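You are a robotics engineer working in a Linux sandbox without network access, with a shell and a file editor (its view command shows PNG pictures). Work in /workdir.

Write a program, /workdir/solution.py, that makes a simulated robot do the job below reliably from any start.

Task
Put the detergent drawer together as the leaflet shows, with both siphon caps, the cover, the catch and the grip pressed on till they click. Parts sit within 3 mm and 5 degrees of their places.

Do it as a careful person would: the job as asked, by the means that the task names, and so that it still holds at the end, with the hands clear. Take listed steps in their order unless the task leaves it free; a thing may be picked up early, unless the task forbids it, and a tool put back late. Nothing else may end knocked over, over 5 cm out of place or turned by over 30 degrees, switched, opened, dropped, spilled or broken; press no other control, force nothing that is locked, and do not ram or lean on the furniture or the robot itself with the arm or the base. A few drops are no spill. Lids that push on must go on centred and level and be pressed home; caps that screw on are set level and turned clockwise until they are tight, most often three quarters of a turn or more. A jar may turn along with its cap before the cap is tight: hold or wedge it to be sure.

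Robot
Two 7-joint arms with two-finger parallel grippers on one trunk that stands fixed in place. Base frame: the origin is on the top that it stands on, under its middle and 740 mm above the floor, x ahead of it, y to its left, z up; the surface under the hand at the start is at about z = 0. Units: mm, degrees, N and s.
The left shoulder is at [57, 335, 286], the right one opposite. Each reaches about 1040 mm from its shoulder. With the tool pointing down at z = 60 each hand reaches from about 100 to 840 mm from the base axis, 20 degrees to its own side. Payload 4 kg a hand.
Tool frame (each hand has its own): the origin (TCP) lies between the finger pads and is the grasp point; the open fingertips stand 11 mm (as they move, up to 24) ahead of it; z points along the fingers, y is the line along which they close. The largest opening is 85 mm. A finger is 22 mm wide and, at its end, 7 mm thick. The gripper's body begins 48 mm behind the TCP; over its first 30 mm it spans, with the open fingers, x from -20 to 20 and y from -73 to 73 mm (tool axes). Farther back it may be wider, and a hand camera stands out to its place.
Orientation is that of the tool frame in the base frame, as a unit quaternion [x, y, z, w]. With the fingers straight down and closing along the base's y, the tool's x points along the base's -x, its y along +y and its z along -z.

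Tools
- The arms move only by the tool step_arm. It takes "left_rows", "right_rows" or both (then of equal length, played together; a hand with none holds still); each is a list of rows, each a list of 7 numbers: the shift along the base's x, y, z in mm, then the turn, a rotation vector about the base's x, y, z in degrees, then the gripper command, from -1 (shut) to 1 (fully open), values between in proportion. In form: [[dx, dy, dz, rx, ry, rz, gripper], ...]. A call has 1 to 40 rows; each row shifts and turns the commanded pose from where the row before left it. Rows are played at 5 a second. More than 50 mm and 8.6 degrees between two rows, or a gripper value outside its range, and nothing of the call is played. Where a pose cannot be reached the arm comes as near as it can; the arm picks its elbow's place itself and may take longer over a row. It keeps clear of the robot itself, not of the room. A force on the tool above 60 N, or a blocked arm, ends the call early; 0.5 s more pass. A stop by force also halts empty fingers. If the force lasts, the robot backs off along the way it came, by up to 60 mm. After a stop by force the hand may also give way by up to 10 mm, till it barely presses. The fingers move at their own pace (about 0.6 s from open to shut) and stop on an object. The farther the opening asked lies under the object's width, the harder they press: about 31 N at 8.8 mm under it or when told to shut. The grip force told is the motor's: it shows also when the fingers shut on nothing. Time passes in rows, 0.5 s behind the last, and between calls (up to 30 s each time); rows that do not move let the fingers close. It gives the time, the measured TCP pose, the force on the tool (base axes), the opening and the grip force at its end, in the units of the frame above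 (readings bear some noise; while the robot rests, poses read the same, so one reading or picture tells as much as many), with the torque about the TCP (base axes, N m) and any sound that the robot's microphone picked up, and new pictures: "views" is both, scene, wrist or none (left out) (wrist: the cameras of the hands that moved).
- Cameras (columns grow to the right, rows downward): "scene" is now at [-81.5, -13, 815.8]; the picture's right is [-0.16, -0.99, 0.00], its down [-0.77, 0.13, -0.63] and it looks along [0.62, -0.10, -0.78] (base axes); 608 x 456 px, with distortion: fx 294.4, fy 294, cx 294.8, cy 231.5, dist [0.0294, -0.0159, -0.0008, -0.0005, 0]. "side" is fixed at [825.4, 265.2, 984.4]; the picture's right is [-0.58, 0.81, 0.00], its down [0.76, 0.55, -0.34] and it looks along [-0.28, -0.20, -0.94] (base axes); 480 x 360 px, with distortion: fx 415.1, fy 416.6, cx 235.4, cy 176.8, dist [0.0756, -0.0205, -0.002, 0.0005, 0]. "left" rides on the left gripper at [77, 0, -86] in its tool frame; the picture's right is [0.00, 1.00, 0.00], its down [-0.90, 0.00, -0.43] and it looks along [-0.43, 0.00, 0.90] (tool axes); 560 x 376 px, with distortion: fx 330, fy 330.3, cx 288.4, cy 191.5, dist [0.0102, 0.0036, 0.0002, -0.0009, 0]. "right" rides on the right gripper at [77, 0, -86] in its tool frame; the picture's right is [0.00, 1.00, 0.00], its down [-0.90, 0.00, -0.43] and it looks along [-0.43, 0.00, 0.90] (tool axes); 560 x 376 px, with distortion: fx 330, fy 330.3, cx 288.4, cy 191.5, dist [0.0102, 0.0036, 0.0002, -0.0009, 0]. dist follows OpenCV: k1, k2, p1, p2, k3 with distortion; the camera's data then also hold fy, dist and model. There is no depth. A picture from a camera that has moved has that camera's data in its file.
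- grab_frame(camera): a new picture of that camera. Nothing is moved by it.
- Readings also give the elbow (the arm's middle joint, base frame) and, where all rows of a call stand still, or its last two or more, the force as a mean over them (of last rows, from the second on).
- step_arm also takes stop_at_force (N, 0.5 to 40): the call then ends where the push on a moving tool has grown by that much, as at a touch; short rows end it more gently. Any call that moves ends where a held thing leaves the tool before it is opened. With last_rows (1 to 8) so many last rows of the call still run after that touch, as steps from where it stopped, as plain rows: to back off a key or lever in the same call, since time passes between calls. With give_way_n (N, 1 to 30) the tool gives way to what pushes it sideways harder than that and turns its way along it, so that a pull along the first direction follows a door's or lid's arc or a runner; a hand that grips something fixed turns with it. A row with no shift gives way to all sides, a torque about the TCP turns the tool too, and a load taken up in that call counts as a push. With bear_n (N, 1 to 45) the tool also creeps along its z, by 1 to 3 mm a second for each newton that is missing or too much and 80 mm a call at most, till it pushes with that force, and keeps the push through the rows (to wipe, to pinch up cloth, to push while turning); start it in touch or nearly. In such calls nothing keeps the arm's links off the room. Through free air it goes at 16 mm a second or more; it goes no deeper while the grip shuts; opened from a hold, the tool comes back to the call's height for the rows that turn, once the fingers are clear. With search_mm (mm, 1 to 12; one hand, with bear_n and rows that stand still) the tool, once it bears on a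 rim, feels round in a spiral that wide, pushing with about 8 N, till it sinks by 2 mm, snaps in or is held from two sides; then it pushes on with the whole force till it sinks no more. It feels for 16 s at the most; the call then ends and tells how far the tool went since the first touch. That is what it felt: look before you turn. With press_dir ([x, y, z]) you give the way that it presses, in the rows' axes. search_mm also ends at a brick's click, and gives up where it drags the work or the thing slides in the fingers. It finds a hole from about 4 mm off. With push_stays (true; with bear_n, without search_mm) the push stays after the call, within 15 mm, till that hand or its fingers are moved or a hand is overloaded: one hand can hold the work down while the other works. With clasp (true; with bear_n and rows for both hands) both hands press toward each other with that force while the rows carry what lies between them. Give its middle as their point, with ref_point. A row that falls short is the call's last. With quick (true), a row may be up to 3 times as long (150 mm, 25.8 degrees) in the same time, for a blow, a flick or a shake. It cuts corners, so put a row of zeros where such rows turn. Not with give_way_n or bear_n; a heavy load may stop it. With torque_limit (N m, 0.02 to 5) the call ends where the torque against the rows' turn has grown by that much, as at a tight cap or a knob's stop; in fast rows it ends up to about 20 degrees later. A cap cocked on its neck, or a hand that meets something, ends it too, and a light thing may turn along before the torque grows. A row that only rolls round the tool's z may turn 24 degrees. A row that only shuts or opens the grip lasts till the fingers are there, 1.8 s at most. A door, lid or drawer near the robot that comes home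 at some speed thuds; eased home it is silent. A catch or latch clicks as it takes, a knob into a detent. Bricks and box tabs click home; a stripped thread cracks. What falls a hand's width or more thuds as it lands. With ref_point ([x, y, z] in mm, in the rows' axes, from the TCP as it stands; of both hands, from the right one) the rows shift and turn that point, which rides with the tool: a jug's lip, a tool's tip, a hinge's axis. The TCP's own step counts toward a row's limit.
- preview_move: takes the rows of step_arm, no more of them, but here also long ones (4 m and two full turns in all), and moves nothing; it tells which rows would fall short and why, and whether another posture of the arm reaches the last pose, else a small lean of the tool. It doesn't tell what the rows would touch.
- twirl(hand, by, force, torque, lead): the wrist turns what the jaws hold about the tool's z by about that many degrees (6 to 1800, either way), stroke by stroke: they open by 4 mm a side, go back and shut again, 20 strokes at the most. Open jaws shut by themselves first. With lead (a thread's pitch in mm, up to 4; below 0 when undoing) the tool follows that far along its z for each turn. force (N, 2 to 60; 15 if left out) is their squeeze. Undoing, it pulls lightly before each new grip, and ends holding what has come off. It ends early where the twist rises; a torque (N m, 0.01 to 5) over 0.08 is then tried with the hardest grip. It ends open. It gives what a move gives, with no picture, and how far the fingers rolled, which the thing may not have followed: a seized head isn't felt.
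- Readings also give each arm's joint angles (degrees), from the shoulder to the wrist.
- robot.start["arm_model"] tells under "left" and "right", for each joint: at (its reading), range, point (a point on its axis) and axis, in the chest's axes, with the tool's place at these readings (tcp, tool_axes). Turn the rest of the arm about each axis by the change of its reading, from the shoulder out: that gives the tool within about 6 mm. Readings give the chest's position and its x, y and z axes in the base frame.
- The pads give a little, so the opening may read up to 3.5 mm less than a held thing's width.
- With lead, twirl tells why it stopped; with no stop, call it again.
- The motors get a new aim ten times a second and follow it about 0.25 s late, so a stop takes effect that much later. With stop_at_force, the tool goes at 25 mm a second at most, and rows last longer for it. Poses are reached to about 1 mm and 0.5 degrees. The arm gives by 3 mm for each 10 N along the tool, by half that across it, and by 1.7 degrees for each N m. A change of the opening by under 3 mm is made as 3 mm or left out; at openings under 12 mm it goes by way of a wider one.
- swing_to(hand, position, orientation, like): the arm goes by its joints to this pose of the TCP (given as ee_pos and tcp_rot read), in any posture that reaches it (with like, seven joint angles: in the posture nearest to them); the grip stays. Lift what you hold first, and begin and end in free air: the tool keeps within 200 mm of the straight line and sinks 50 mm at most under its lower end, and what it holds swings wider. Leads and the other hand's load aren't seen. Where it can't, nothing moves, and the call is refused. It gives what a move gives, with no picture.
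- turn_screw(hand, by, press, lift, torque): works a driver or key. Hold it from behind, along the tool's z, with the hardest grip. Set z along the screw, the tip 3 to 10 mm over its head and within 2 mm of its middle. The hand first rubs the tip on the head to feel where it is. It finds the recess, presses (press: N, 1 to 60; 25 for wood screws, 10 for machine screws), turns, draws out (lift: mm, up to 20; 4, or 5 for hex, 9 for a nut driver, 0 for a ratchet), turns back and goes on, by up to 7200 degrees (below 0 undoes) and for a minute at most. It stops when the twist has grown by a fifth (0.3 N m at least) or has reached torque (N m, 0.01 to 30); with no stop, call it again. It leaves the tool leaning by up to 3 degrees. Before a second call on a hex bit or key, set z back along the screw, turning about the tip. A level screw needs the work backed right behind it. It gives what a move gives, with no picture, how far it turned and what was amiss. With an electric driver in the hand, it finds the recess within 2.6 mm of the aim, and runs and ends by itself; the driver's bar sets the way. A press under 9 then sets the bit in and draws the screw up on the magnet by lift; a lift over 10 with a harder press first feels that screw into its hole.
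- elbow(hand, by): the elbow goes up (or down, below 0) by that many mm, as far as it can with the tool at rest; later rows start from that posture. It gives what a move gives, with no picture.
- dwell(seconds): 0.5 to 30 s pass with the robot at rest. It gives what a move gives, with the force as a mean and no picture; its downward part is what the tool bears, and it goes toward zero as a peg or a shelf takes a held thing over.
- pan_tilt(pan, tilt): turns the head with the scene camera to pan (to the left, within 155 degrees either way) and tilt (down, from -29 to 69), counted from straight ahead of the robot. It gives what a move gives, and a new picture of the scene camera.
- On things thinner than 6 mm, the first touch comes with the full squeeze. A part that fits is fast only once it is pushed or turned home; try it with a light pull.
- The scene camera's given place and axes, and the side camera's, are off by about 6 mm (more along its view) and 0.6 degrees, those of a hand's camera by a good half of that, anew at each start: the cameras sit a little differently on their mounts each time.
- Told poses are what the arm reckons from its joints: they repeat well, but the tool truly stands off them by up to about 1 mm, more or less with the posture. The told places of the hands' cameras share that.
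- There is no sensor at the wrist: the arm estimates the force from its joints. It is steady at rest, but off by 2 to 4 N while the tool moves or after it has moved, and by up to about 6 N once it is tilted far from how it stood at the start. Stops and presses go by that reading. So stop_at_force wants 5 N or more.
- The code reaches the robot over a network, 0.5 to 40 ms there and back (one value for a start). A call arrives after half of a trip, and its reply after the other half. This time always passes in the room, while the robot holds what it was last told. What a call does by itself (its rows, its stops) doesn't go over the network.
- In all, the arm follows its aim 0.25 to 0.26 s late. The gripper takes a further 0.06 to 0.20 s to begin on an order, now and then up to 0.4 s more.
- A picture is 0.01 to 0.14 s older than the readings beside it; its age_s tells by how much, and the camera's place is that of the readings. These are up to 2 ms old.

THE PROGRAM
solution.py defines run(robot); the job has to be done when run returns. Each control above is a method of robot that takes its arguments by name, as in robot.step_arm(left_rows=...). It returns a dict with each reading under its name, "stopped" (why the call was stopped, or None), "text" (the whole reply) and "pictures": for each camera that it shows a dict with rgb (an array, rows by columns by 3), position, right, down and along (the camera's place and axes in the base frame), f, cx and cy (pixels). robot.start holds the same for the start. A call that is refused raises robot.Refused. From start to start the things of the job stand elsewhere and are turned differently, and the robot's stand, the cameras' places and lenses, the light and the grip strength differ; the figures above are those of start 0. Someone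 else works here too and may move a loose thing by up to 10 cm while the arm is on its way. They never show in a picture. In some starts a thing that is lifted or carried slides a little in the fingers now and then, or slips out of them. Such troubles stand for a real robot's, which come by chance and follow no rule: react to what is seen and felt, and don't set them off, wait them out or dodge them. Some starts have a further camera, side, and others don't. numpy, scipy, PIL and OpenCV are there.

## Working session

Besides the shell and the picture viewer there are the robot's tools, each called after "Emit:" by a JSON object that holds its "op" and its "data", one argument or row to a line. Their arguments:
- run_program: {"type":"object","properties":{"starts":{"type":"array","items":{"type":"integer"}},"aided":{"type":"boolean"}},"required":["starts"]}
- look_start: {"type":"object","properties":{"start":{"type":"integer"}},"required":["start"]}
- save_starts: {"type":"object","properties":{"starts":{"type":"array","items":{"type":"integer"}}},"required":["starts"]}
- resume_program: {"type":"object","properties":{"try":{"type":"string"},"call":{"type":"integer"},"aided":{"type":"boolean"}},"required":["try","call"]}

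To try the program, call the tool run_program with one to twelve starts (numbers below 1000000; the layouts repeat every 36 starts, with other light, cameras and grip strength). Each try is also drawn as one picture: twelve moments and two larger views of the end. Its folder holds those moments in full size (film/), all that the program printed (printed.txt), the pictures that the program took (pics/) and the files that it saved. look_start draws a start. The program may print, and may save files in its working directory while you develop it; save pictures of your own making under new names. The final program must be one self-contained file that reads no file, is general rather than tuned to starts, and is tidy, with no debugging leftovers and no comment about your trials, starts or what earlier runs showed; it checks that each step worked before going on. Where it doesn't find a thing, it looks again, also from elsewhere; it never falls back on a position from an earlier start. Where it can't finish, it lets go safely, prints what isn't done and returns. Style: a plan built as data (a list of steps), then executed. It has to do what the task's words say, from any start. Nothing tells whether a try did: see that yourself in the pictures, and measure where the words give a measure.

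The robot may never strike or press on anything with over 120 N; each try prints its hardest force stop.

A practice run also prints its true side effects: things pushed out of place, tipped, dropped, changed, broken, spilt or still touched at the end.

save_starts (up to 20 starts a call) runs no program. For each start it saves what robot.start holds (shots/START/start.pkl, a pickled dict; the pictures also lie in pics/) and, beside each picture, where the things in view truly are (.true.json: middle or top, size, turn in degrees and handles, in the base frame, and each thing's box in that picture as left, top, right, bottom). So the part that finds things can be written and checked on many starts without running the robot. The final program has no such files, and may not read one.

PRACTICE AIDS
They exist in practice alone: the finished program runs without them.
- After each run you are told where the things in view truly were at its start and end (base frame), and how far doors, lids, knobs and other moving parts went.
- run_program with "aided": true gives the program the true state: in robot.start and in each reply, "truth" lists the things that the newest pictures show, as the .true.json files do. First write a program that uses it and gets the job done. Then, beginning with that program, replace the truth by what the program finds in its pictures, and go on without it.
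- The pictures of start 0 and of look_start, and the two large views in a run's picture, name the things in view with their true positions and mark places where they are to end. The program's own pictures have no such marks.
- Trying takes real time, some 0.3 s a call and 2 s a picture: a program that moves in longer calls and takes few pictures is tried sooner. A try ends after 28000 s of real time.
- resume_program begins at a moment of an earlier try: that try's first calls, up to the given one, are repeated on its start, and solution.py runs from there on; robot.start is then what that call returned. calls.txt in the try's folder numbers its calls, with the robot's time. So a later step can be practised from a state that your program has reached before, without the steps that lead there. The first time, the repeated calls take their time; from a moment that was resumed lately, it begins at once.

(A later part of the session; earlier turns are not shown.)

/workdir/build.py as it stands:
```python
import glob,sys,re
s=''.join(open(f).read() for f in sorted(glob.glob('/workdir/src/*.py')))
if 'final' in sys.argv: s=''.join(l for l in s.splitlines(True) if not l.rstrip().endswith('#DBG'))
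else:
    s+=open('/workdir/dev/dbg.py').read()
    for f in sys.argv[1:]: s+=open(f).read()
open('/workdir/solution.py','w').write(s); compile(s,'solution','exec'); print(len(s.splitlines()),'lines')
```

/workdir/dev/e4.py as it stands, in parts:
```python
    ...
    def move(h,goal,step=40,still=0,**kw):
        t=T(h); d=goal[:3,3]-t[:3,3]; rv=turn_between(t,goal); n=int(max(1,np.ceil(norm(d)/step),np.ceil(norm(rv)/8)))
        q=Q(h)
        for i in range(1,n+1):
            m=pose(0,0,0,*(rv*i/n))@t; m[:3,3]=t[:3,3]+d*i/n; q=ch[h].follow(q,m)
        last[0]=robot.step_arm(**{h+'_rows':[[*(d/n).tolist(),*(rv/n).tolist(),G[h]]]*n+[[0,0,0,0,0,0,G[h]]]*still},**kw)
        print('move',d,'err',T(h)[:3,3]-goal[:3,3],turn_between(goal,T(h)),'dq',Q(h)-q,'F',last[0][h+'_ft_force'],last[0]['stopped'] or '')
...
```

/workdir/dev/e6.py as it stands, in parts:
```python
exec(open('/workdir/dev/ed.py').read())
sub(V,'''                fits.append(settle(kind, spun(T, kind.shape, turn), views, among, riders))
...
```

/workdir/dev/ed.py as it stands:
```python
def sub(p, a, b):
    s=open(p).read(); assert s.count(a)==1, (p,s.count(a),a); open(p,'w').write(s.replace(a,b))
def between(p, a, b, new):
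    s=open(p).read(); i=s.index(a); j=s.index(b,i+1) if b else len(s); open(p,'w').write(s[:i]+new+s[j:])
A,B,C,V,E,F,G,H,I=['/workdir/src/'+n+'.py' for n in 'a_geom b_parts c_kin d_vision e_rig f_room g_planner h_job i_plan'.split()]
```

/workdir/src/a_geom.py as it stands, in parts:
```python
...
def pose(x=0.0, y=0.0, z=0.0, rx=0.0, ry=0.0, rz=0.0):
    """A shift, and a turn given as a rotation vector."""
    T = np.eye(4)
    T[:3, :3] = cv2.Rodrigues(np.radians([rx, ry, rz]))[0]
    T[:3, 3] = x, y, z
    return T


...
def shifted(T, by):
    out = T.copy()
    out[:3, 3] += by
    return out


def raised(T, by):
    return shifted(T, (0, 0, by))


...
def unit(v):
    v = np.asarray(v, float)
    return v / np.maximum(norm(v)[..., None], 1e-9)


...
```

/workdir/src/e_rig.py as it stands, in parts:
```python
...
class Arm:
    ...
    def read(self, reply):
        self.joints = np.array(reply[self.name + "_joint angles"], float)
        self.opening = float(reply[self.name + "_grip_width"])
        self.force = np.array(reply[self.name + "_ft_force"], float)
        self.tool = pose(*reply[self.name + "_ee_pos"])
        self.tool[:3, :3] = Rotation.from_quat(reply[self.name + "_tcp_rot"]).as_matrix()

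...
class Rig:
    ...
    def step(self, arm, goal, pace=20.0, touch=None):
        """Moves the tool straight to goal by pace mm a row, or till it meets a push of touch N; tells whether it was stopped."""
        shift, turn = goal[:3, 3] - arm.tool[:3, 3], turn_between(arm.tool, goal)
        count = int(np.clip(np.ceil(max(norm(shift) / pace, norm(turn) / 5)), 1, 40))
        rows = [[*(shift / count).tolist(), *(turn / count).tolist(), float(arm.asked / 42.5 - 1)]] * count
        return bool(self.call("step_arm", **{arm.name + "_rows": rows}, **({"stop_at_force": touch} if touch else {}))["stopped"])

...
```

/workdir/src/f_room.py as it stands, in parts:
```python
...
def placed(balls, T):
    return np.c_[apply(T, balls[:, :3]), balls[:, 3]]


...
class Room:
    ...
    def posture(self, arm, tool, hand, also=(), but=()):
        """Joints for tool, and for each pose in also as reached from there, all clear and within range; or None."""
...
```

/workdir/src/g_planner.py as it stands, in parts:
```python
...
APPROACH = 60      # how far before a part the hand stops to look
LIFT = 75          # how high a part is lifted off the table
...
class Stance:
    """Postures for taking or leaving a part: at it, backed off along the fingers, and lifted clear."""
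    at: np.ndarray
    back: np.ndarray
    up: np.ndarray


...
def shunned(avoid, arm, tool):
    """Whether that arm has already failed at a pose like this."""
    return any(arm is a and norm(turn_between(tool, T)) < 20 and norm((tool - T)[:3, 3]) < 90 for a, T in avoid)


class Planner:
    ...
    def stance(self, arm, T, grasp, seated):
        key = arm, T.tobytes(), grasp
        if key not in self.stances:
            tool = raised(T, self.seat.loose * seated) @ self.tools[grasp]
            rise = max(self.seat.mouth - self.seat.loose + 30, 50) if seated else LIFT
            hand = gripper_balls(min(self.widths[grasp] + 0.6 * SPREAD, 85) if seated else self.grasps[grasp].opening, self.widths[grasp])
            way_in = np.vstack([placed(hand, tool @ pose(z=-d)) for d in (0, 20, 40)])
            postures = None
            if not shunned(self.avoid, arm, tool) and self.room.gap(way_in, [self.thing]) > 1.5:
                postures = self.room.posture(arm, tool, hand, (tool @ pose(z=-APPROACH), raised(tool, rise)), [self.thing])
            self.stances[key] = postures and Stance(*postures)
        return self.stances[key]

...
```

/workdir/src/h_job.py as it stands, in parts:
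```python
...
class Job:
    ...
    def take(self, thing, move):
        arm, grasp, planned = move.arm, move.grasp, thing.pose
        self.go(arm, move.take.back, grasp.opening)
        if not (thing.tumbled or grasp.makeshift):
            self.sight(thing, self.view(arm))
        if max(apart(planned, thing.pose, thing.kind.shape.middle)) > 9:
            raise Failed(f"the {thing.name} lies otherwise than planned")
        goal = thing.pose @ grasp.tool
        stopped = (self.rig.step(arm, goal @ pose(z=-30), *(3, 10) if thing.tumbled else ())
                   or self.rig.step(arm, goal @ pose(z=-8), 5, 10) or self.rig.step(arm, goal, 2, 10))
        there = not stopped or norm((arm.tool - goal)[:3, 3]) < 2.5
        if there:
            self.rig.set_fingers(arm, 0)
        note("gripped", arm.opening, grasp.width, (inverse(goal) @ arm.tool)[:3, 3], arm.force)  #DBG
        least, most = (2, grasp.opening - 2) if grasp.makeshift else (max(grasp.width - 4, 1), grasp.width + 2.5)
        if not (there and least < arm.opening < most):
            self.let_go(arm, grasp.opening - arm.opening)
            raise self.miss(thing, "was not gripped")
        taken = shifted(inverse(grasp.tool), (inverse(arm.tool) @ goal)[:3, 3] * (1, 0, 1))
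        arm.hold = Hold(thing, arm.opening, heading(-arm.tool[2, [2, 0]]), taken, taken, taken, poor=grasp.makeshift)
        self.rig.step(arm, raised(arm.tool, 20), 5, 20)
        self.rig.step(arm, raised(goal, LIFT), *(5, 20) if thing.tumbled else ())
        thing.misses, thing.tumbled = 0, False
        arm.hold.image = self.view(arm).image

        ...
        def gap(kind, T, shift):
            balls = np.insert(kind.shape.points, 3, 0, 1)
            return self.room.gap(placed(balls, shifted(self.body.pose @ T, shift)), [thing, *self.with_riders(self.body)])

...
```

```bash
cd /workdir && cat src/b_parts.py src/c_kin.py dev/drop.py dev/dbg.py dev/lg.sh
```

```text
# ---------------------------------------------------------------- the parts and the gripper

# Colours as (log red / green, log blue / green), less those of the table top.
WHITE, GREY, BLUE = (-0.10, -0.23), (-0.13, -0.16), (-0.50, 0.28)
RED, TEAL, BROWN = (0.85, -0.28), (-0.85, -0.21), (0.11, -0.39)


@dataclass
class Pinch:
    """A place on a part where the fingers can close along an axis, reaching depth beyond it.

    So many copies of it stand round z, and the fingers may be set off sideways from it by up to play.
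    """
    point: tuple
    axis: str
    width: float
    depth: float
    cost: float = 0.0
    copies: int = 1
    play: float = 0.0


@dataclass(eq=False)
class Kind:
    """A kind of thing.  Its frame is at the middle of its underside, z up as it sits in the drawer.

    It looks the same after each of so many turns about z, may also lie in the tipped poses, may have a socket
    of these half widths in its underside, is given a berth by the arms, and is searched for by its outline at
    the height level (else at about its middle).
    """
    shape: Shape
    colours: list
    turns: int
    pinches: tuple = ()
    tipped: tuple = ()
    socket: tuple = None
    berth: float = 0.0
    level: float = None
    rests: list = field(init=False)

    def __post_init__(self):
        self.rests = [self.grounded(T) for T in (np.eye(4), *self.tipped)]

    def grounded(self, T):
        """T lowered till the thing touches the table."""
        return raised(T, -apply(T, self.shape.corners)[:, 2].min())


@dataclass(eq=False)
class Thing:
    """A thing's last known pose.

    It may be astray from there, have tumbled in among others, or have its socket at the other end; misses counts
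    how often it has had to be looked for since it was last gripped.
    """
    name: str
    kind: Kind
    pose: np.ndarray = None
    astray: bool = False
    tumbled: bool = False
    socket_seen: bool = False
    misses: int = 0

    @property
    def middle(self):
        return apply(self.pose, self.kind.shape.middle)


def body_shape():
    walls = [block(-120, 120, 61.5, 64.8, 0, 50), block(-120, 120, -64.8, -61.5, 0, 50),
             block(-120, -117, -61.5, 61.5, 0, 50), block(117, 120, -61.5, 61.5, 0, 50),
             block(-117, 117, -1.5, 1.5, 0, 50), block(-3, 3, 1.5, 61.5, 0, 50), block(-117, 117, -61.5, 61.5, 0, 4)]
    rail = [block(120, 124.7, -10, 10, 0, 50), block(124.7, 128.3, -20, 20, 0, 50, top=(0.8, 2.5))]
    posts = [rod(x, 31.5, 5, 0, height, (1, 1)) for x, height in ((-88, 36), (-32, 36), (60, 52))] + [rod(60, 31.5, 9, 0, 40)]
    ribs = [block(x + 2.5 * side, x + 6.3 * side, y, y + 6, 0, 46) for x in (-70, 45) for side in (-1, 1) for y in (-61.5, -7.5)]
    return Shape(*walls, *rail, *posts, *ribs, spacing=4)


def plate(colour):
    shape = Shape(block(-2, 2, -29.4, 29.4, 0, 44), block(-2, 2, -14, 14, 44, 66))
    return Kind(shape, [colour], 2, (Pinch((0, 0, 58), "y", 28, 7), Pinch((0, 0, 58), "x", 4, 7, 15)), (pose(ry=90),))


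BODY = Kind(body_shape(), [WHITE], 1)
STAND = Kind(Shape(block(-50, 50, -40, 40, 0, 18)), [BROWN, BLUE, GREY], 2)
COMB, FLAP = plate(GREY), plate(BLUE)
CAP = Kind(Shape(rod(0, 0, 9, 0, 39, (1.2, 2))), [BLUE], 24,
           (Pinch((0, 0, 26), "x", 18, 7, copies=12), Pinch((0, 0, 19.5), "z", 39, 7, 25, play=7)), (pose(ry=90),), (6, 6))
COVER = Kind(Shape(block(-59, 59, -32, 32, 4.5, 7.5), block(-56, 56, -29, 29, 0, 4.5), block(-22, 22, -5, 5, 7.5, 26, 2)), [TEAL], 2,
             (Pinch((0, 0, 18), "y", 10, 7), Pinch((0, 0, 18), "x", 44, 7, 12)))
CATCH = Kind(Shape(rod(0, 0, 11.9, 0, 20, (1.45, 2.5))), [RED], 24,
             (Pinch((0, 0, 11), "x", 23.7, 7, copies=12), Pinch((0, 0, 10), "z", 20, 9, 25, play=7)), (pose(ry=90),), (6, 6))
PANEL = Kind(Shape(block(-7, 7, -78, 78, 0, 70, 2), block(-4, 4, -15, 15, 70, 80), block(-15, -7, 12, 26, 0, 50),
                   block(-15, -7, -26, -12, 0, 50), block(-15, -7, -26, 26, 50, 55), spacing=3), [WHITE], 1,
             (Pinch((0, 0, 66), "x", 14, 9), Pinch((0, 0, 75), "y", 30, 6, 20, play=8), Pinch((-11, 0, 42), "y", 52, 4, 10)),
             (pose(ry=90), pose(ry=-90)))
GRIP = Kind(Shape(block(-10, 10, -40, 40, 0, 16)), [GREY], 2,
            (Pinch((0, 0, 9), "x", 20, 6), Pinch((0, 0, 9), "y", 80, 6, 30)), (pose(ry=90),), (4.5, 15.5))
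LEAFLET = Kind(Shape(block(-210, 210, 0, 2, 0, 300, frame=pose(y=-96.5, z=1, rx=-28)), block(-208, 208, -90, 96, 0, 3), spacing=8),
               [WHITE], 1, berth=8, level=2)
TRUNK = Kind(Shape(rod(0, 0, 50, 0, 38), block(-38, 38, -38, 38, 38, 80, 12), block(-125, 70, -28, 28, 80, 100),
                   block(-115, 10, -22, 22, 100, 720), block(-150, 0, -80, 80, 720, 900), spacing=99), [WHITE], 1, berth=4)
COLUMN = Kind(Shape(rod(0, 0, 50, 0, 340), spacing=99), [WHITE], 1, berth=12)

NOMINAL_CAMERA = pose(77, 0, -85.35, -19.97, -19.97, 88.34)


def fingertip(opening):
    """How far the fingertips stand ahead of the tool's origin: the fingers swing on links."""
    return np.sqrt(57.15 ** 2 - (opening / 2 - 5.3) ** 2) - 32.7


def finger_shape(opening):
    """The fingers as the hand's camera sees them, with the clear edges of the pads as marks."""
    inner, tip = opening / 2, fingertip(opening) + 1
    outer = inner + 6.6
    lines = np.array([[(11, outer, -36), (11, outer, -5)], [(11, inner + 1.5, -37.6), (11, outer, -37.6)],
                      [(11, inner + 1.5, -3.7), (11, outer - 1, -3.7)], [(-11, inner, -36), (-11, inner, -5)],
                      [(-7, inner, 0), (7, inner, 0)]]) + (0, 0, tip)
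    lines = np.vstack([lines, lines * (1, -1, 1)])
    marks = np.concatenate([lines, np.broadcast_to(unit(NOMINAL_CAMERA[:3, 3]), lines.shape)], 1)
    solids = []
    for side in (-1, 1):
        solids += [block(-11, 11, side * inner, side * outer, tip - 38, tip),
                   block(-9, 9, side * outer, side * (inner + 15), tip - 40, tip - 8),
                   block(-14, 14, side * (inner + 2), side * (inner + 32), tip - 70, tip - 43),
                   block(-17, 17, side * max(inner - 8, 6), side * 70, -75, tip - 62)]
    return Shape(*solids, marks=marks)


def gripper_balls(opening, closed):
    """Balls (x, y, z, radius) that fill the hand, its fingers opened to opening and as long as when closed."""
    half, tip = opening / 2, fingertip(closed)
    side = [(x, half + 3.3, tip - z, 3.3) for x in (-8, -2.7, 2.7, 8) for z in (3, 9, 15, 22, 30)]
    side += [(x, half + 8, tip - z, 7) for x in (-4, 4) for z in (15, 25, 35)]
    side += [(x, half + 16, tip - 50, 15) for x in (-5, 5)] + [(0, half / 2 + 32, -45, 20), (0, 52, -62, 22), (0, 20, -68, 24)]
    side += [(60, 28, -163, 28), (11, half, tip, 0), (-11, half, tip, 0), (11, half + 6.6, tip, 0), (-11, half + 6.6, tip, 0)]
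    middle = [(0, 0, -85, 40), (0, 0, -120, 48), (0, 0, -165, 50), (80, 0, -106, 25), (93, 0, -106, 25), (50, 0, -125, 22),
              (-42, 0, -109, 27)]
    return np.vstack([side, np.array(side) * (1, -1, 1, 1), middle])


# ---------------------------------------------------------------- arm kinematics

def about_z(degrees):
    c, s = np.cos(np.radians(degrees)), np.sin(np.radians(degrees))
    return np.array([[c, -s, 0], [s, c, 0], [0, 0, 1]])


def about_y(degrees):
    c, s = np.cos(np.radians(degrees)), np.sin(np.radians(degrees))
    return np.array([[c, 0, s], [0, 1, 0], [-s, 0, c]])


class Chain:
    """The joints of one arm: shoulder (three), elbow, wrist (three)."""

    def __init__(self, model, chest):
        self.limits = np.array(model["range"], float)
        self.axes = unit(model["axis"]) @ chest[:3, :3].T
        self.points = apply(chest, model["point"])
        self.tool = pose(*model["tcp"])
        self.tool[:3, :3] = Rotation.from_matrix(np.array(model["tool_axes"]).T).as_matrix()
        self.tool = chest @ self.tool
        self.tool, self.points, self.axes = self.forward(-np.array(model["at"]))
        self.signs = np.sign(self.axes[np.arange(7), [2, 1, 2, 1, 2, 1, 2]])
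        self.shoulder = np.r_[self.points[0, :2], self.points[1, 2]]
        self.upper, self.fore, self.hand = np.diff(np.r_[self.points[1::2, 2], self.tool[2, 3]])

    def forward(self, joints):
        """The tool's pose, and a point on each joint's axis with its direction."""
        R, t, points, axes = np.eye(3), np.zeros(3), [], []
        for axis, point, q in zip(self.axes, self.points, np.radians(joints)):
            points.append(R @ point + t)
            axes.append(R @ axis)
            R = R @ cv2.Rodrigues(axis * q)[0]
            t = points[-1] - R @ point
        T = np.eye(4)
        T[:3, :3], T[:3, 3] = R, t
        return T @ self.tool, np.array(points), np.array(axes)

    def follow(self, joints, goal, rounds=3, keep=None):
        """The joints that reach goal with the least motion from these; joint number keep stays."""
        joints = np.array(joints, float)
        for _ in range(rounds):
            T, points, axes = self.forward(joints)
            J = np.hstack([np.cross(axes, T[:3, 3] - points) / 300, axes]).T
            if keep is not None:
                J[:, keep] = 0
            error = np.r_[(goal[:3, 3] - T[:3, 3]) / 300, cv2.Rodrigues(goal[:3, :3] @ T[:3, :3].T)[0].ravel()]
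            joints += np.degrees(J.T @ np.linalg.solve(J @ J.T + 1e-4 * np.eye(6), error))
        return joints

    def posture(self, goal, swivel):
        """Nearly the joints that reach goal with the elbow up and the upper arm rolled by swivel, or None."""
        reach = goal[:3, 3] - self.hand * goal[:3, 2] - self.shoulder
        bend = (reach @ reach - self.upper ** 2 - self.fore ** 2) / (2 * self.upper * self.fore)
        if abs(bend) >= 1:
            return None
        bend = np.degrees(np.arccos(bend))
        v = about_z(swivel) @ ([0, 0, self.upper] + about_y(bend)[:, 2] * self.fore)
        ahead = reach[:2] @ reach[:2] - v[1] ** 2
        if ahead < 100:
            return None
        first = wrap(heading(reach) - heading((np.sqrt(ahead), v[1])))
        second = heading((reach[2], np.sqrt(ahead))) - heading((v[2], v[0]))
        R = (about_z(first) @ about_y(second) @ about_z(swivel) @ about_y(bend)).T @ goal[:3, :3] @ self.tool[:3, :3].T
        side = 1 if R[0, 2] > -0.5 * np.hypot(R[0, 2], R[1, 2]) else -1
        wrist = heading(side * R[:2, 2]), side * angle(R[:, 2], (0, 0, 1)), heading(side * R[2, :2] * (-1, 1))
        return np.r_[first, second, swivel, bend, wrist] * self.signs

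    def brought(self, joints, position):
        """The joints that bring the tool to position while the wrist stays as it is."""
        joints, used = np.array(joints, float), [0, 1, 3]
        for _ in range(12):
            T, points, axes = self.forward(joints)
            error = position - T[:3, 3]
            if norm(error) < 1:
                break
            J = np.cross(axes, T[:3, 3] - points)[used].T
            joints[used] += np.degrees(J.T @ np.linalg.solve(J @ J.T + 900 * np.eye(3), error * min(1, 80 / norm(error))))
        return joints

    def lifted(self, joints, by):
        return self.brought(joints, self.forward(joints)[0][:3, 3] + (0, 0, by))

    def slack(self, joints):
        """How far the joints are from their nearest limit, or from a stretched elbow."""
        return min((joints - self.limits[:, 0]).min(), (self.limits[:, 1] - joints).min(), joints[3] - 12)

    def ease(self, joints):
        """The slack for straight moves of the tool, which also need a bent wrist."""
        return min(self.slack(joints), abs(joints[5]) - 6)
_insert = Job.insert
def _dropping(self, arm, seat, target):
    if 'rng' not in _D:
        _D['rng'] = np.random.default_rng(int(abs(self.rig.robot.start['left_joint angles'][0]) * 10 + abs(self.body.pose[0, 3])))
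        _D['drop'] = list(_D['rng'].choice([s[1] for s in PLAN[1:-1]], 3, replace=False))
    thing, rng = arm.hold.thing, _D['rng']
    if thing.name not in _D['drop']: return _insert(self, arm, seat, target)
    _D['drop'].remove(thing.name)
    off = self.body.pose[:3, :3] @ (rng.uniform(-45, 45), rng.uniform(-35, 35), 0) + (0, 0, 10 + 45 * (thing.kind is COVER))
    self.rig.step(arm, raised(arm.tool, off[2] + 15))
    self.rig.step(arm, pose(*(arm.tool[:3, 3] + off * (1, 1, 0)), *rng.normal(0, 6, 3)) @ pose(*-arm.tool[:3, 3]) @ arm.tool)
    note('DROP', thing.name, apply(inverse(self.body.pose), thing.middle))
    arm.hold = None; thing.astray = True
    self.rig.set_fingers(arm, min(arm.opening + 20, 85))
    self.rig.call('dwell', seconds=1)
    raise Failed(f"the {thing.name} was dropped for a test")
Job.insert = _dropping


import pickle, time, traceback
np.set_printoptions(precision=2, suppress=True, linewidth=220)
_D = dict(calls=0, pics=0, clock=0, n=0, views=[])
def note(*a):
    with open('log.txt', 'a') as f:
        print(f"[{_D['calls']} {_D['clock']:.0f}s]", *[round(float(x), 2) if isinstance(x, (float, np.floating)) else x for x in a], file=f)
def trace(tool, reply):
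    _D['calls'] += 1; _D['clock'] = reply['clock']
    st = reply['stopped']
    if reply.get('heard') or (st and 'changed by as much' not in str(st)): note('  >>', tool, st, reply.get('heard'))
def record(view, arm):
    view.number = _D['pics']; _D['pics'] += 1
    if view.number > 1: _D['calls'] += 1
    pickle.dump(dict(pic=view.lens, camera=arm.camera, table=arm.table, opening=arm.opening, arm=arm.name, tool=arm.tool, truth=_D.get('truth'), taken=arm.hold and arm.hold.taken, held=arm.hold and arm.hold.settled, load=arm.hold and arm.hold.thing.name), open(f'v{view.number:03d}.pkl', 'wb'))
    if arm.hold and _D.get('truth'):
        th = arm.hold.thing; c = apply(arm.tool @ arm.hold.taken, th.kind.shape.middle)
        t = min(_D['truth'], key=lambda t: norm(np.subtract(t.get('centre', (9e3, 0, 0)), c)))
        note('   TRUE', view.number, t['name'], 'tool', (np.array(t['centre']) - c) @ arm.tool[:3, :3], 'world', np.array(t['centre']) - c, 'tilt', t['tilt'], round(angle((arm.tool @ arm.hold.taken)[:3, 2], (0, 0, 1))), 'down', -arm.tool[2, :3])
def tell(thing, target, room):
    pickle.dump(dict(name=thing.name, pose=thing.pose, target=target, things=[(t.name, t.pose) for t in room.things], last=_D['pics']), open(f"tumbled{_D['pics']:03d}.pkl", 'wb'))
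    for t in _D.get('truth') or []:
        if thing.name.split()[-1] in t['name'] and 'centre' in t: note('   TRUE', t['name'], t['centre'], t['tilt'], t['yaw'])
class Spy:
    def __init__(self, robot): self._r = robot
    def __getattr__(self, n): return getattr(self._r, n)
    def grab_frame(self, **k):
        r = self._r.grab_frame(**k); t = r.get('truth'); _D['truth'] = t['things'] if isinstance(t, dict) else t; return r
def overlay(views, items, room=None):
    for view in views:
        f = 2; im = cv2.resize(np.asarray(view.lens['rgb'])[..., ::-1], None, fx=f, fy=f, interpolation=cv2.INTER_CUBIC)
        for sh, T in items:
            idx = sh.seen_from(apply(inverse(T), view.eye))
            if len(idx):
                for u, v in ((view.pixels(apply(T, sh.points[idx])) + .5) * f - .5).clip(-100, 5000): cv2.circle(im, (int(u * 16), int(v * 16)), 14, (0, 255, 255), -1, cv2.LINE_AA, 4)
        cv2.putText(im, str(view.number), (10, 40), 0, 1.3, (0, 0, 255), 3)
        cv2.imwrite(f'o{view.number:03d}.jpg', im, [1, 88])
    note('  (view', *[v.number for v in views], ')')
    if room is not None: pickle.dump((room.from_clutter.astype('f2'), [(t.name, t.pose) for t in room.things], room.walls), open('room.pkl', 'wb'))
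_run = run
def run(robot):
    t = time.process_time()
    try: _run(Spy(robot))
    except Exception: note(traceback.format_exc()); raise
    finally: note('END cpu', time.process_time() - t, 'pics', _D['pics'])
#!/bin/bash
# usage: lg.sh RUN [brief]
for d in /workdir/runs/$(printf %03d ${1%%.*})_start$( [[ $1 == *.* ]] && echo ${1#*.} || echo '*'); do echo "== $(basename $d)"
if [ "$2" = all ]; then cut -c1-220 $d/log.txt
elif [ "$2" = mid ]; then grep -v "(view\|detect" $d/log.txt | cut -c1-200
else grep -A12 Traceback $d/log.txt | cut -c1-200; grep "TROUBLE\|searched\|borne\|refused\|no way\|>>\|END" $d/log.txt | grep -v "None snap\|it sank and" | cut -c1-200; echo "snaps: $(grep -c 'snap' $d/log.txt) moves: $(grep -c MOVE $d/log.txt)"; fi; done
```

```bash
cd /workdir && cp -r src bak/src_07 && cat > /tmp/e1.py <<'EOF'
exec(open('/workdir/dev/ed.py').read())
sub(G,'''    """Postures for taking or leaving a part: at it, backed off along the fingers, and lifted clear."""
    at: np.ndarray
    back: np.ndarray
    up: np.ndarray
''','''    """Postures for taking or leaving a part: at it, backed off along the fingers, and moved clear by lift."""
    at: np.ndarray
    back: np.ndarray
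    up: np.ndarray
    lift: np.ndarray
''')
sub(G,'''            postures = None
            if not shunned(self.avoid, arm, tool) and self.room.gap(way_in, [self.thing]) > 1.5:
                postures = self.room.posture(arm, tool, hand, (tool @ pose(z=-APPROACH), raised(tool, rise)), [self.thing])
            self.stances[key] = postures and Stance(*postures)
''','''            upward = seated or self.room.gap(placed(hand, raised(tool, rise)), [self.thing]) > 1.5
            lift, postures = rise * (np.array([0, 0, 1]) if upward else -tool[:3, 2]), None
            if not shunned(self.avoid, arm, tool) and self.room.gap(way_in, [self.thing]) > 1.5:
                postures = self.room.posture(arm, tool, hand, (tool @ pose(z=-APPROACH), shifted(tool, lift)), [self.thing])
            self.stances[key] = postures and Stance(*postures, lift)
''')
sub(H,'''        self.rig.step(arm, raised(arm.tool, 20), 5, 20)
        self.rig.step(arm, raised(goal, LIFT), *(5, 20) if thing.tumbled else ())
''','''        self.rig.step(arm, shifted(arm.tool, 20 * unit(move.take.lift)), 5, 20)
        self.rig.step(arm, shifted(goal, move.take.lift), *(5, 20) if thing.tumbled else ())
''')
EOF
python /tmp/e1.py && python build.py && cat dev/t15.py && timeout 500 python dev/t15.py 20.17 2>&1 | tail -20
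```

```text
1940 lines
exec(open('/workdir/dev/lib.py').read())
def loadroom(r):
    job,s=runjob(r); fc,th,walls=pickle.load(open(rundir(r)+'/room.pkl','rb')); K={n:k for n,k,_ in THINGS}
    job.room.from_clutter=fc.astype(float); job.room.walls=walls
    for n,T in th:
        if n in K: job.things[n]=Thing(n,K[n],T); job.room.things.append(job.things[n])
    job.body=job.things['body']
    return job
if __name__=='__main__':
  for r in sys.argv[1:]:
    job=loadroom(r)
    for arm in job.rig.arms: arm.joints=job.room.parked(arm); arm.tool=arm.chain.forward(arm.joints)[0]
    for _,name,seat in PLAN[1:-1]:
        thing=job.things[name]
        while thing not in job.seats:
            t=time.time()
            move=Planner(job.room,thing,grasps(thing.kind),job.body,seat,job.arm,[]).next_move(); arm=move.arm; t1=time.time()-t
            if arm is not job.arm:
                w=job.way(job.arm,job.room.parked(job.arm)); assert w; job.arm.joints=job.room.parked(job.arm); job.arm=arm
            arm.opening=arm.asked=move.grasp.opening
            w0=job.way(arm,move.take.back)
            arm.joints=move.take.up; arm.opening=move.grasp.width; arm.asked=0; tk=inverse(move.grasp.tool); arm.hold=Hold(thing,move.grasp.width,0,tk,tk,tk)
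            w=job.way(arm,move.leave.up)
            P=np.array([arm.chain.forward(q)[0][:3,3] for q in [arm.joints]+(w or [])])
            print(name,arm.name,move.seated,'legs',w0 and len(w0),w and len(w),'zmax',P[:,2].max().round(),'ends',P[0].round(),P[-1].round(),'len',norm(np.diff(P,axis=0)).sum().round(),'dq',abs(move.leave.up-arm.joints).max().round(),round(t1,1),round(time.time()-t-t1,1))
            arm.hold=None; arm.joints=move.leave.back; thing.pose=move.target; arm.opening=arm.asked=move.grasp.width+8
            if move.seated: job.seats[thing]=seat
powder comb left True legs 2 3 zmax 155.0 ends [429. 458. 154.] [140. 458. 155.] len 289.0 dq 43.0 1.3 0.2
liquid flap left True legs 1 3 zmax 153.0 ends [401. 427. 152.] [214. 360. 153.] len 198.0 dq 45.0 1.3 0.1
first siphon cap right False legs 1 2 zmax 115.0 ends [324. 125. 103.] [353. 159. 115.] len 46.0 dq 171.0 9.3 0.5
first siphon cap left True legs 4 5 zmax 147.0 ends [367. 157. 118.] [171. 513. 113.] len 416.0 dq 73.0 2.0 0.5
second siphon cap right False legs 2 2 zmax 102.0 ends [261. 240. 102.] [247. 208. 102.] len 34.0 dq 173.0 5.8 0.5
second siphon cap right True legs 4 6 zmax 144.0 ends [247. 185. 100.] [218. 453. 117.] len 285.0 dq 108.0 7.4 0.3
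softener cover left True legs 2 3 zmax 134.0 ends [373. 288. 114.] [184. 493. 134.] len 279.0 dq 89.0 1.5 0.5
release catch right True legs 2 3 zmax 147.0 ends [85. 75. 97.] [270. 389. 122.] len 376.0 dq 99.0 3.5 0.5
front panel right True legs 6 5 zmax 262.0 ends [132. 202. 157.] [290. 316. 163.] len 322.0 dq 41.0 5.5 1.1
grip right True legs 2 2 zmax 152.0 ends [258. 111. 102.] [290. 316. 152.] len 213.0 dq 55.0 0.8 0.2
```

Emit:
{"op": "run_program", "data": {
  "starts": [17,24,25,32,33,18,30,19],
  "aided": true
}}

```text
start 17: the program ran to its end; ended at 1078 s after 582 calls; force stops 0; side effects: none; picture: runs/022_start17/film.png
truly, at the start (base frame, mm): detergent drawer body middle [208.0, 417.0, 26.0], turned -51.0 degrees; liquid flap middle [399.0, 421.0, 38.0], turned -123.0 degrees; powder comb middle [426.0, 463.0, 38.0], turned -123.0 degrees; drawer front panel middle [130.0, 205.0, 40.0], turned -44.0 degrees; siphon cap middle [343.0, 114.0, 9.0], turned 154.0 degrees; siphon cap middle [263.0, 235.0, 9.0], turned 86.0 degrees; softener cover middle [373.0, 279.0, 13.0], turned 91.0 degrees; release catch middle [60.0, 48.0, 10.0], turned -43.0 degrees; drawer grip middle [261.0, 111.0, 8.0], turned 133.0 degrees; slotted drying stand middle [413.0, 442.0, 9.0], turned -123.0 degrees; detergent drawer leaflet middle [560.0, 85.0, 133.0], turned -144.0 degrees; medium bamboo cane middle [541.0, 541.0, 17.0], turned -135.0 degrees; thick bamboo cane middle [572.0, 572.0, 19.0], turned -135.0 degrees; thin bamboo cane middle [603.0, 603.0, 16.0], turned -135.0 degrees; cane rest middle [619.0, 619.0, 7.0], turned -135.0 degrees; thin bamboo cane middle [634.0, 634.0, 16.0], turned -135.0 degrees
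truly, at the end (base frame, mm): detergent drawer body middle [210.0, 416.0, 26.0], turned -50.0 degrees; liquid flap middle [212.0, 364.0, 37.0], turned 130.0 degrees; powder comb middle [138.0, 453.0, 37.0], turned -50.0 degrees; drawer front panel middle [292.0, 318.0, 41.0], turned -50.0 degrees; siphon cap middle [175.0, 507.0, 24.0], turned 55.0 degrees; siphon cap middle [211.0, 464.0, 24.0], turned -67.0 degrees; softener cover middle [193.0, 486.0, 58.0], turned 130.0 degrees; release catch middle [270.0, 394.0, 50.0], turned 11.0 degrees; drawer grip middle [295.0, 315.0, 79.0], turned 130.0 degrees

start 24: the program ran to its end; ended at 1136 s after 612 calls; force stops 0; side effects: none; picture: runs/022_start24/film.png
truly, at the start (base frame, mm): detergent drawer body middle [503.0, 147.0, 26.0], turned -51.0 degrees; liquid flap middle [701.0, 95.0, 38.0], turned 170.0 degrees; powder comb middle [751.0, 87.0, 38.0], turned 170.0 degrees; drawer front panel middle [266.0, 201.0, 40.0], turned -147.0 degrees; siphon cap middle [715.0, -63.0, 9.0], turned -143.0 degrees; siphon cap middle [775.0, -73.0, 9.0], turned -150.0 degrees; softener cover middle [533.0, -76.0, 13.0], turned -92.0 degrees; release catch middle [325.0, 75.0, 10.0], turned -125.0 degrees; drawer grip middle [305.0, -115.0, 8.0], turned -80.0 degrees; detergent drawer leaflet middle [522.0, -269.0, 133.0], turned 175.0 degrees; slotted drying stand middle [726.0, 91.0, 9.0], turned 170.0 degrees
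truly, at the end (base frame, mm): detergent drawer body middle [505.0, 138.0, 26.0], turned -49.0 degrees; liquid flap middle [509.0, 86.0, 37.0], turned 131.0 degrees; powder comb middle [433.0, 174.0, 37.0], turned 131.0 degrees; drawer front panel middle [588.0, 42.0, 41.0], turned -49.0 degrees; siphon cap middle [468.0, 228.0, 24.0], turned 119.0 degrees; siphon cap middle [505.0, 186.0, 24.0], turned -146.0 degrees; softener cover middle [487.0, 207.0, 58.0], turned -49.0 degrees; release catch middle [566.0, 117.0, 50.0], turned -99.0 degrees; drawer grip middle [449.0, -26.0, 8.0], turned 180.0 degrees
Stopped, as the body is not where it was.  Not fitted: grip.

start 25: the program ran to its end; ended at 630 s after 344 calls; force stops 0; side effects: none; picture: runs/022_start25/film.png
truly, at the start (base frame, mm): detergent drawer body middle [580.0, 185.0, 26.0], turned -126.0 degrees; liquid flap middle [778.0, 76.0, 38.0], turned 173.0 degrees; powder comb middle [828.0, 70.0, 38.0], turned 173.0 degrees; drawer front panel middle [373.0, 19.0, 40.0], turned 179.0 degrees; siphon cap middle [602.0, -35.0, 9.0], turned -47.0 degrees; siphon cap middle [699.0, -64.0, 9.0], turned -106.0 degrees; softener cover middle [276.0, 20.0, 13.0], turned 14.0 degrees; release catch middle [634.0, -83.0, 10.0], turned -90.0 degrees; drawer grip middle [444.0, -11.0, 8.0], turned 78.0 degrees; detergent drawer leaflet middle [501.0, -310.0, 133.0], turned -176.0 degrees
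truly, at the end (base frame, mm): detergent drawer body middle [586.0, 184.0, 26.0], turned -127.0 degrees; liquid flap middle [537.0, 169.0, 37.0], turned -127.0 degrees; powder comb middle [605.0, 262.0, 37.0], turned -127.0 degrees; drawer front panel middle [510.0, 81.0, 41.0], turned -127.0 degrees; siphon cap middle [666.0, 239.0, 24.0], turned 127.0 degrees; siphon cap middle [633.0, 194.0, 24.0], turned 143.0 degrees; softener cover middle [650.0, 216.0, 58.0], turned 53.0 degrees; release catch middle [578.0, 120.0, 50.0], turned -37.0 degrees; drawer grip middle [508.0, 78.0, 79.0], turned 53.0 degrees

start 32: the program ran to its end; ended at 533 s after 300 calls; force stops 0; side effects: none; picture: runs/022_start32/film.png
truly, at the start (base frame, mm): detergent drawer body middle [394.0, 138.0, 26.0], turned 72.0 degrees; liquid flap middle [640.0, -4.0, 38.0], turned -162.0 degrees; powder comb middle [688.0, 12.0, 38.0], turned -162.0 degrees; drawer front panel middle [170.0, 59.0, 40.0], turned 24.0 degrees; siphon cap middle [666.0, -184.0, 9.0], turned 153.0 degrees; siphon cap middle [637.0, -97.0, 9.0], turned -61.0 degrees; softener cover middle [313.0, -88.0, 13.0], turned -177.0 degrees; release catch middle [255.0, 1.0, 10.0], turned 167.0 degrees; drawer grip middle [198.0, -81.0, 8.0], turned 168.0 degrees; detergent drawer leaflet middle [342.0, -339.0, 133.0], turned -174.0 degrees; slotted drying stand middle [664.0, 4.0, 9.0], turned -162.0 degrees; medium bamboo cane middle [765.0, 0.0, 17.0], turned -180.0 degrees
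truly, at the end (base frame, mm): detergent drawer body middle [394.0, 143.0, 26.0], turned 72.0 degrees; liquid flap middle [436.0, 172.0, 37.0], turned -108.0 degrees; powder comb middle [400.0, 62.0, 37.0], turned -108.0 degrees; drawer front panel middle [434.0, 264.0, 41.0], turned 72.0 degrees; siphon cap middle [353.0, 119.0, 24.0], turned 13.0 degrees; siphon cap middle [335.0, 65.0, 24.0], turned 153.0 degrees; softener cover middle [344.0, 92.0, 58.0], turned -108.0 degrees; release catch middle [382.0, 206.0, 50.0], turned 103.0 degrees; drawer grip middle [435.0, 268.0, 79.0], turned -108.0 degrees

start 33: the program ran to its end; ended at 608 s after 327 calls; force stops 0; side effects: none; picture: runs/022_start33/film.png
truly, at the start (base frame, mm): detergent drawer body middle [522.0, 153.0, 26.0], turned -135.0 degrees; liquid flap middle [795.0, 72.0, 38.0], turned -157.0 degrees; powder comb middle [841.0, 92.0, 38.0], turned -157.0 degrees; drawer front panel middle [344.0, 132.0, 40.0], turned -11.0 degrees; siphon cap middle [450.0, -146.0, 9.0], turned -52.0 degrees; siphon cap middle [666.0, -114.0, 9.0], turned -136.0 degrees; softener cover middle [537.0, -58.0, 13.0], turned -160.0 degrees; release catch middle [505.0, -150.0, 10.0], turned -107.0 degrees; drawer grip middle [367.0, -94.0, 8.0], turned -151.0 degrees; detergent drawer leaflet middle [470.0, -302.0, 133.0], turned 175.0 degrees
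truly, at the end (base frame, mm): detergent drawer body middle [524.0, 151.0, 26.0], turned -135.0 degrees; liquid flap middle [473.0, 145.0, 37.0], turned -135.0 degrees; powder comb middle [555.0, 226.0, 37.0], turned -135.0 degrees; drawer front panel middle [434.0, 62.0, 41.0], turned -135.0 degrees; siphon cap middle [612.0, 194.0, 24.0], turned 66.0 degrees; siphon cap middle [572.0, 155.0, 24.0], turned -104.0 degrees; softener cover middle [592.0, 174.0, 58.0], turned -135.0 degrees; release catch middle [507.0, 90.0, 50.0], turned -153.0 degrees; drawer grip middle [431.0, 59.0, 79.0], turned -136.0 degrees

start 18: the program ran to its end; ended at 752 s after 399 calls; force stops 0; side effects: none; picture: runs/022_start18/film.png
truly, at the start (base frame, mm): detergent drawer body middle [470.0, 131.0, 26.0], turned -168.0 degrees; liquid flap middle [696.0, 98.0, 38.0], turned -146.0 degrees; powder comb middle [738.0, 126.0, 38.0], turned -146.0 degrees; drawer front panel middle [284.0, 2.0, 40.0], turned -2.0 degrees; siphon cap middle [461.0, -100.0, 9.0], turned -47.0 degrees; siphon cap middle [490.0, 7.0, 9.0], turned 89.0 degrees; softener cover middle [594.0, -58.0, 13.0], turned -156.0 degrees; release catch middle [401.0, -97.0, 10.0], turned 152.0 degrees; drawer grip middle [448.0, -40.0, 8.0], turned -93.0 degrees; detergent drawer leaflet middle [490.0, -266.0, 133.0], turned 175.0 degrees; slotted drying stand middle [717.0, 112.0, 9.0], turned -146.0 degrees
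truly, at the end (base frame, mm): detergent drawer body middle [473.0, 132.0, 26.0], turned -168.0 degrees; liquid flap middle [426.0, 154.0, 37.0], turned -168.0 degrees; powder comb middle [539.0, 177.0, 37.0], turned -168.0 degrees; drawer front panel middle [348.0, 106.0, 41.0], turned -168.0 degrees; siphon cap middle [569.0, 120.0, 24.0], turned 55.0 degrees; siphon cap middle [515.0, 108.0, 24.0], turned -152.0 degrees; softener cover middle [542.0, 114.0, 58.0], turned -168.0 degrees; release catch middle [425.0, 89.0, 50.0], turned 73.0 degrees; drawer grip middle [344.0, 105.0, 79.0], turned 12.0 degrees

start 30: the program ran to its end; ended at 556 s after 314 calls; force stops 0; side effects: none; picture: runs/022_start30/film.png
truly, at the start (base frame, mm): detergent drawer body middle [568.0, 140.0, 26.0], turned 122.0 degrees; liquid flap middle [739.0, 96.0, 38.0], turned 170.0 degrees; powder comb middle [788.0, 87.0, 38.0], turned 170.0 degrees; drawer front panel middle [246.0, 90.0, 40.0], turned -136.0 degrees; siphon cap middle [693.0, -60.0, 9.0], turned 119.0 degrees; siphon cap middle [769.0, -43.0, 9.0], turned -156.0 degrees; softener cover middle [587.0, -108.0, 13.0], turned -52.0 degrees; release catch middle [299.0, -148.0, 10.0], turned 70.0 degrees; drawer grip middle [415.0, -121.0, 8.0], turned 64.0 degrees; detergent drawer leaflet middle [556.0, -326.0, 133.0], turned 178.0 degrees
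truly, at the end (base frame, mm): detergent drawer body middle [572.0, 135.0, 26.0], turned 122.0 degrees; liquid flap middle [578.0, 186.0, 37.0], turned 122.0 degrees; powder comb middle [639.0, 88.0, 37.0], turned 122.0 degrees; drawer front panel middle [505.0, 244.0, 41.0], turned 122.0 degrees; siphon cap middle [594.0, 40.0, 24.0], turned 106.0 degrees; siphon cap middle [565.0, 88.0, 24.0], turned -148.0 degrees; softener cover middle [579.0, 64.0, 58.0], turned -59.0 degrees; release catch middle [516.0, 166.0, 50.0], turned -169.0 degrees; drawer grip middle [503.0, 247.0, 79.0], turned 122.0 degrees

start 19: the program ran to its end; ended at 1059 s after 648 calls; force stops 0; side effects: none; picture: runs/022_start19/film.png
truly, at the start (base frame, mm): detergent drawer body middle [568.0, 120.0, 26.0], turned -79.0 degrees; liquid flap middle [784.0, 55.0, 38.0], turned 165.0 degrees; powder comb middle [833.0, 42.0, 38.0], turned 165.0 degrees; drawer front panel middle [387.0, 90.0, 40.0], turned 17.0 degrees; siphon cap middle [743.0, -142.0, 9.0], turned -111.0 degrees; siphon cap middle [388.0, -109.0, 9.0], turned 113.0 degrees; softener cover middle [477.0, -121.0, 13.0], turned 96.0 degrees; release catch middle [585.0, -62.0, 10.0], turned 87.0 degrees; drawer grip middle [279.0, -92.0, 8.0], turned -129.0 degrees; detergent drawer leaflet middle [628.0, -337.0, 133.0], turned -177.0 degrees
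truly, at the end (base frame, mm): detergent drawer body middle [605.0, 175.0, 26.0], turned -177.0 degrees; liquid flap middle [562.0, 204.0, 37.0], turned -177.0 degrees; powder comb middle [677.0, 211.0, 37.0], turned -177.0 degrees; drawer front panel middle [387.0, 90.0, 40.0], turned 17.0 degrees; siphon cap middle [624.0, 137.0, 24.0], turned 133.0 degrees; siphon cap middle [699.0, 149.0, 24.0], turned 10.0 degrees; softener cover middle [477.0, -121.0, 13.0], turned 96.0 degrees; release catch middle [585.0, -62.0, 10.0], turned 87.0 degrees; drawer grip middle [279.0, -92.0, 8.0], turned -129.0 degrees
Stopped, as the body is nowhere to be seen.  Not fitted: second siphon cap, softener cover, release catch, front panel, grip.
```

```bash
cd /workdir && dev/lg.sh 22
```

```text
== 022_start17
[36 101s]   >> step_arm stopped in row 3 (left hand): the held thing left the tool; the commanded pose is now the measured one None
[36 101s] TROUBLE the powder comb has left the fingers
[48 117s] TROUBLE the powder comb is not where it was
[314 580s]   >> swing_to stopped (right hand): the held thing left the tool; the commanded pose is now the measured one thud
[314 580s] TROUBLE the release catch has left the fingers
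[321 590s] TROUBLE the release catch is not where it was
[331 604s] no way [  79.5   54.8  -55.2   75.8   50.7   96.7 -166.7] [ 133.17   67.38   60.     58.    -19.17  100.03 -149.53]
[331 604s] no way [  79.5   54.8  -55.2   75.8   50.7   96.7 -166.7] [ 136.66   59.86   40.     68.09    3.43   87.34 -138.68]
[331 604s] no way [  79.5   54.8  -55.2   75.8   50.7   96.7 -166.7] [ 135.77   50.4    20.     83.48   25.71   75.43 -132.  ]
[331 604s] no way [  79.5   54.8  -55.2   75.8   50.7   96.7 -166.7] [ 64.79  34.54 -40.    96.67  21.6   56.86  68.51]
[331 604s] no way [  79.5   54.8  -55.2   75.8   50.7   96.7 -166.7] [ 81.45  40.4  -20.    79.79  11.04  74.32 105.04]
[331 604s] no way [  79.5   54.8  -55.2   75.8   50.7   96.7 -166.7] [ 133.     64.18   60.     51.37  -17.11  108.26 -150.45]
[331 604s] no way [  79.5   54.8  -55.2   75.8   50.7   96.7 -166.7] [ 143.06   50.31   40.     85.73    7.3    70.7  -147.82]
[331 604s] no way [  79.5   54.8  -55.2   75.8   50.7   96.7 -166.7] [ 137.3    56.82   40.     62.18    5.     95.88 -137.7 ]
[331 604s] no way [  79.5   54.8  -55.2   75.8   50.7   96.7 -166.7] [ 137.22   46.95   20.     78.09   25.46   83.95 -128.9 ]
[331 604s] no way [  79.5   54.8  -55.2   75.8   50.7   96.7 -166.7] [ 89.72  61.37 -40.    54.66  39.01 107.27 142.25]
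[331 604s] no way [  79.5   54.8  -55.2   75.8   50.7   96.7 -166.7] [ 64.81  34.57 -40.    96.61  21.38  58.67  98.58]
[331 604s] no way [  79.5   54.8  -55.2   75.8   50.7   96.7 -166.7] [ 74.34  41.48 -40.    73.87  20.84  84.97  94.19]
[331 604s] no way [  79.5   54.8  -55.2   75.8   50.7   96.7 -166.7] [ 74.75  42.93 -40.    83.38  28.68  76.69 117.8 ]
[331 604s] no way [  79.5   54.8  -55.2   75.8   50.7   96.7 -166.7] [ 127.91   67.14   40.     50.71   -1.04  102.41 -128.29]
[331 604s] no way [  79.5   54.8  -55.2   75.8   50.7   96.7 -166.7] [ 138.01   58.93   40.     70.51    5.36   83.46 -105.91]
[331 604s] no way [  79.5   54.8  -55.2   75.8   50.7   96.7 -166.7] [144.89  48.74  40.    89.39  10.81  63.79 -83.87]
[331 604s] no way [  79.5   54.8  -55.2   75.8   50.7   96.7 -166.7] [ 83.8   51.74 -40.    57.92  28.04 102.82 118.21]
[347 653s] no way [ 67.8  43.5   1.7  81.7 -30.   75.8  91.5] [ 75.56  61.17 -60.    82.38  57.8   88.03  -7.6 ]
[347 653s] no way [ 67.8  43.5   1.7  81.7 -30.   75.8  91.5] [145.51  58.32  60.    91.69 -23.14  60.11  24.67]
[347 653s] no way [ 67.8  43.5   1.7  81.7 -30.   75.8  91.5] [142.7   57.38  40.    87.47   4.99  60.92 -31.62]
[347 653s] no way [ 67.8  43.5   1.7  81.7 -30.   75.8  91.5] [133.69  64.    20.    73.64  24.02  79.04 -75.79]
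[347 653s] no way [ 67.8  43.5   1.7  81.7 -30.   75.8  91.5] [136.91  80.04  40.    52.82   7.01  96.46 -89.27]
[455 864s] TROUBLE the front panel is not home
[492 939s] TROUBLE the body is not where it was
[582 1078s] END cpu 191.16 pics 96
snaps: 5 moves: 16
== 022_start18
[114 219s] TROUBLE the first siphon cap lies otherwise than planned
[188 369s] searched [ 0.84 -0.07  2.57] [-1.7 -0.9  7.1] 0
[259 516s] searched [0.04 0.37 1.5 ] [-1.9  3.   1.6] 1
[328 629s] searched [-0.05 -0.69 -0.56] [-2.   1.   3.7] 3
[399 752s] END cpu 112.22 pics 64
snaps: 5 moves: 13
== 022_start19
[199 358s] searched [-0.3  -5.39 20.4 ] [-0.1  0.   2.4] 1
[200 360s] borne [ 0.4  -5.69 19.7 ] [-2.3  0.5 11. ] 1
[224 398s] TROUBLE the second siphon cap is not home
[266 480s] TROUBLE the second siphon cap is not where it was
[303 562s] TROUBLE the second siphon cap is not where it was
[392 715s] TROUBLE the body is not where it was
[448 789s] TROUBLE the body is nowhere to be seen
[495 847s] TROUBLE the body is nowhere to be seen
[542 910s] TROUBLE the body is nowhere to be seen
[590 973s] TROUBLE the body is nowhere to be seen
[638 1036s] TROUBLE the body is nowhere to be seen
[648 1059s] END cpu 192.08 pics 140
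snaps: 1 moves: 13
== 022_start24
[112 210s] TROUBLE the first siphon cap is not where it was
[140 265s] searched [-0.07 -0.28 31.59] [-2.   1.3  9.4] 0
[166 306s] TROUBLE the second siphon cap is not where it was
[178 320s] TROUBLE the second siphon cap is not where it was
[218 393s] refused [ 42.4  44.4  28.8  97.1  79.8 -20.2 -48.6] [ 53.56  39.31  12.76 101.16  87.52   5.44  13.35]
[302 533s] searched [ 0.31  0.34 -0.27] [ 0.5 -1.  -0.5] 3
[337 610s] searched [-0.53  0.33 -2.35] [1.8 0.4 6.4] 4
[360 644s] TROUBLE the body is not where it was
[394 697s] TROUBLE the grip is not home
[407 716s] TROUBLE the grip cannot be gripped as it lies
[420 754s] TROUBLE the grip cannot be gripped as it lies
[433 790s] TROUBLE the grip cannot be gripped as it lies
[446 828s] TROUBLE the grip cannot be gripped as it lies
[464 880s] TROUBLE the grip is not where it was
[501 936s] TROUBLE the body is not where it was
[510 952s]   >> swing_to stopped (right hand): the held thing left the tool; the commanded pose is now the measured one thud
[599 1109s] TROUBLE the body is not where it was
[611 1136s] END cpu 229.39 pics 124
snaps: 4 moves: 16
== 022_start25
[341 622s] searched [-1.08 -0.19 -2.51] [-2.1  0.7 -2.1] 5
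[344 630s] END cpu 83.4 pics 57
snaps: 5 moves: 10
== 022_start30
[29 79s] TROUBLE the powder comb is not where it was
[249 455s] searched [ 0.19 -0.15  0.25] [-0.8  0.8 -0.1] 3
[309 549s]   >> step_arm stopped in row 16 (left hand): the force on the tool changed by as much as was asked; the commanded pose now lies on the row's line, as far along as the tool got snap
[311 552s] refused [  9.3  28.1  -1.8  98.5   1.1  53.3 137.1] [  0.5   0.    0.   52.    0.  102.   90. ]
[313 556s] END cpu 82.5 pics 55
snaps: 5 moves: 10
== 022_start32
[227 406s] searched [ 0.52 -0.42 -0.94] [ 0.9 -1.6  2.4] 3
[268 476s] searched [-0.12  0.08 -2.69] [-0.1 -1.1  0.5] 4
[295 515s]   >> step_arm stopped in row 15 (left hand): the force on the tool changed by as much as was asked; the commanded pose now lies on the row's line, as far along as the tool got snap
[300 533s] END cpu 83.21 pics 51
snaps: 5 moves: 8
== 022_start33
[322 591s]   >> step_arm stopped in row 15 (left hand): the force on the tool changed by as much as was asked; the commanded pose now lies on the row's line, as far along as the tool got snap
[327 608s] END cpu 87.07 pics 56
snaps: 5 moves: 10
```

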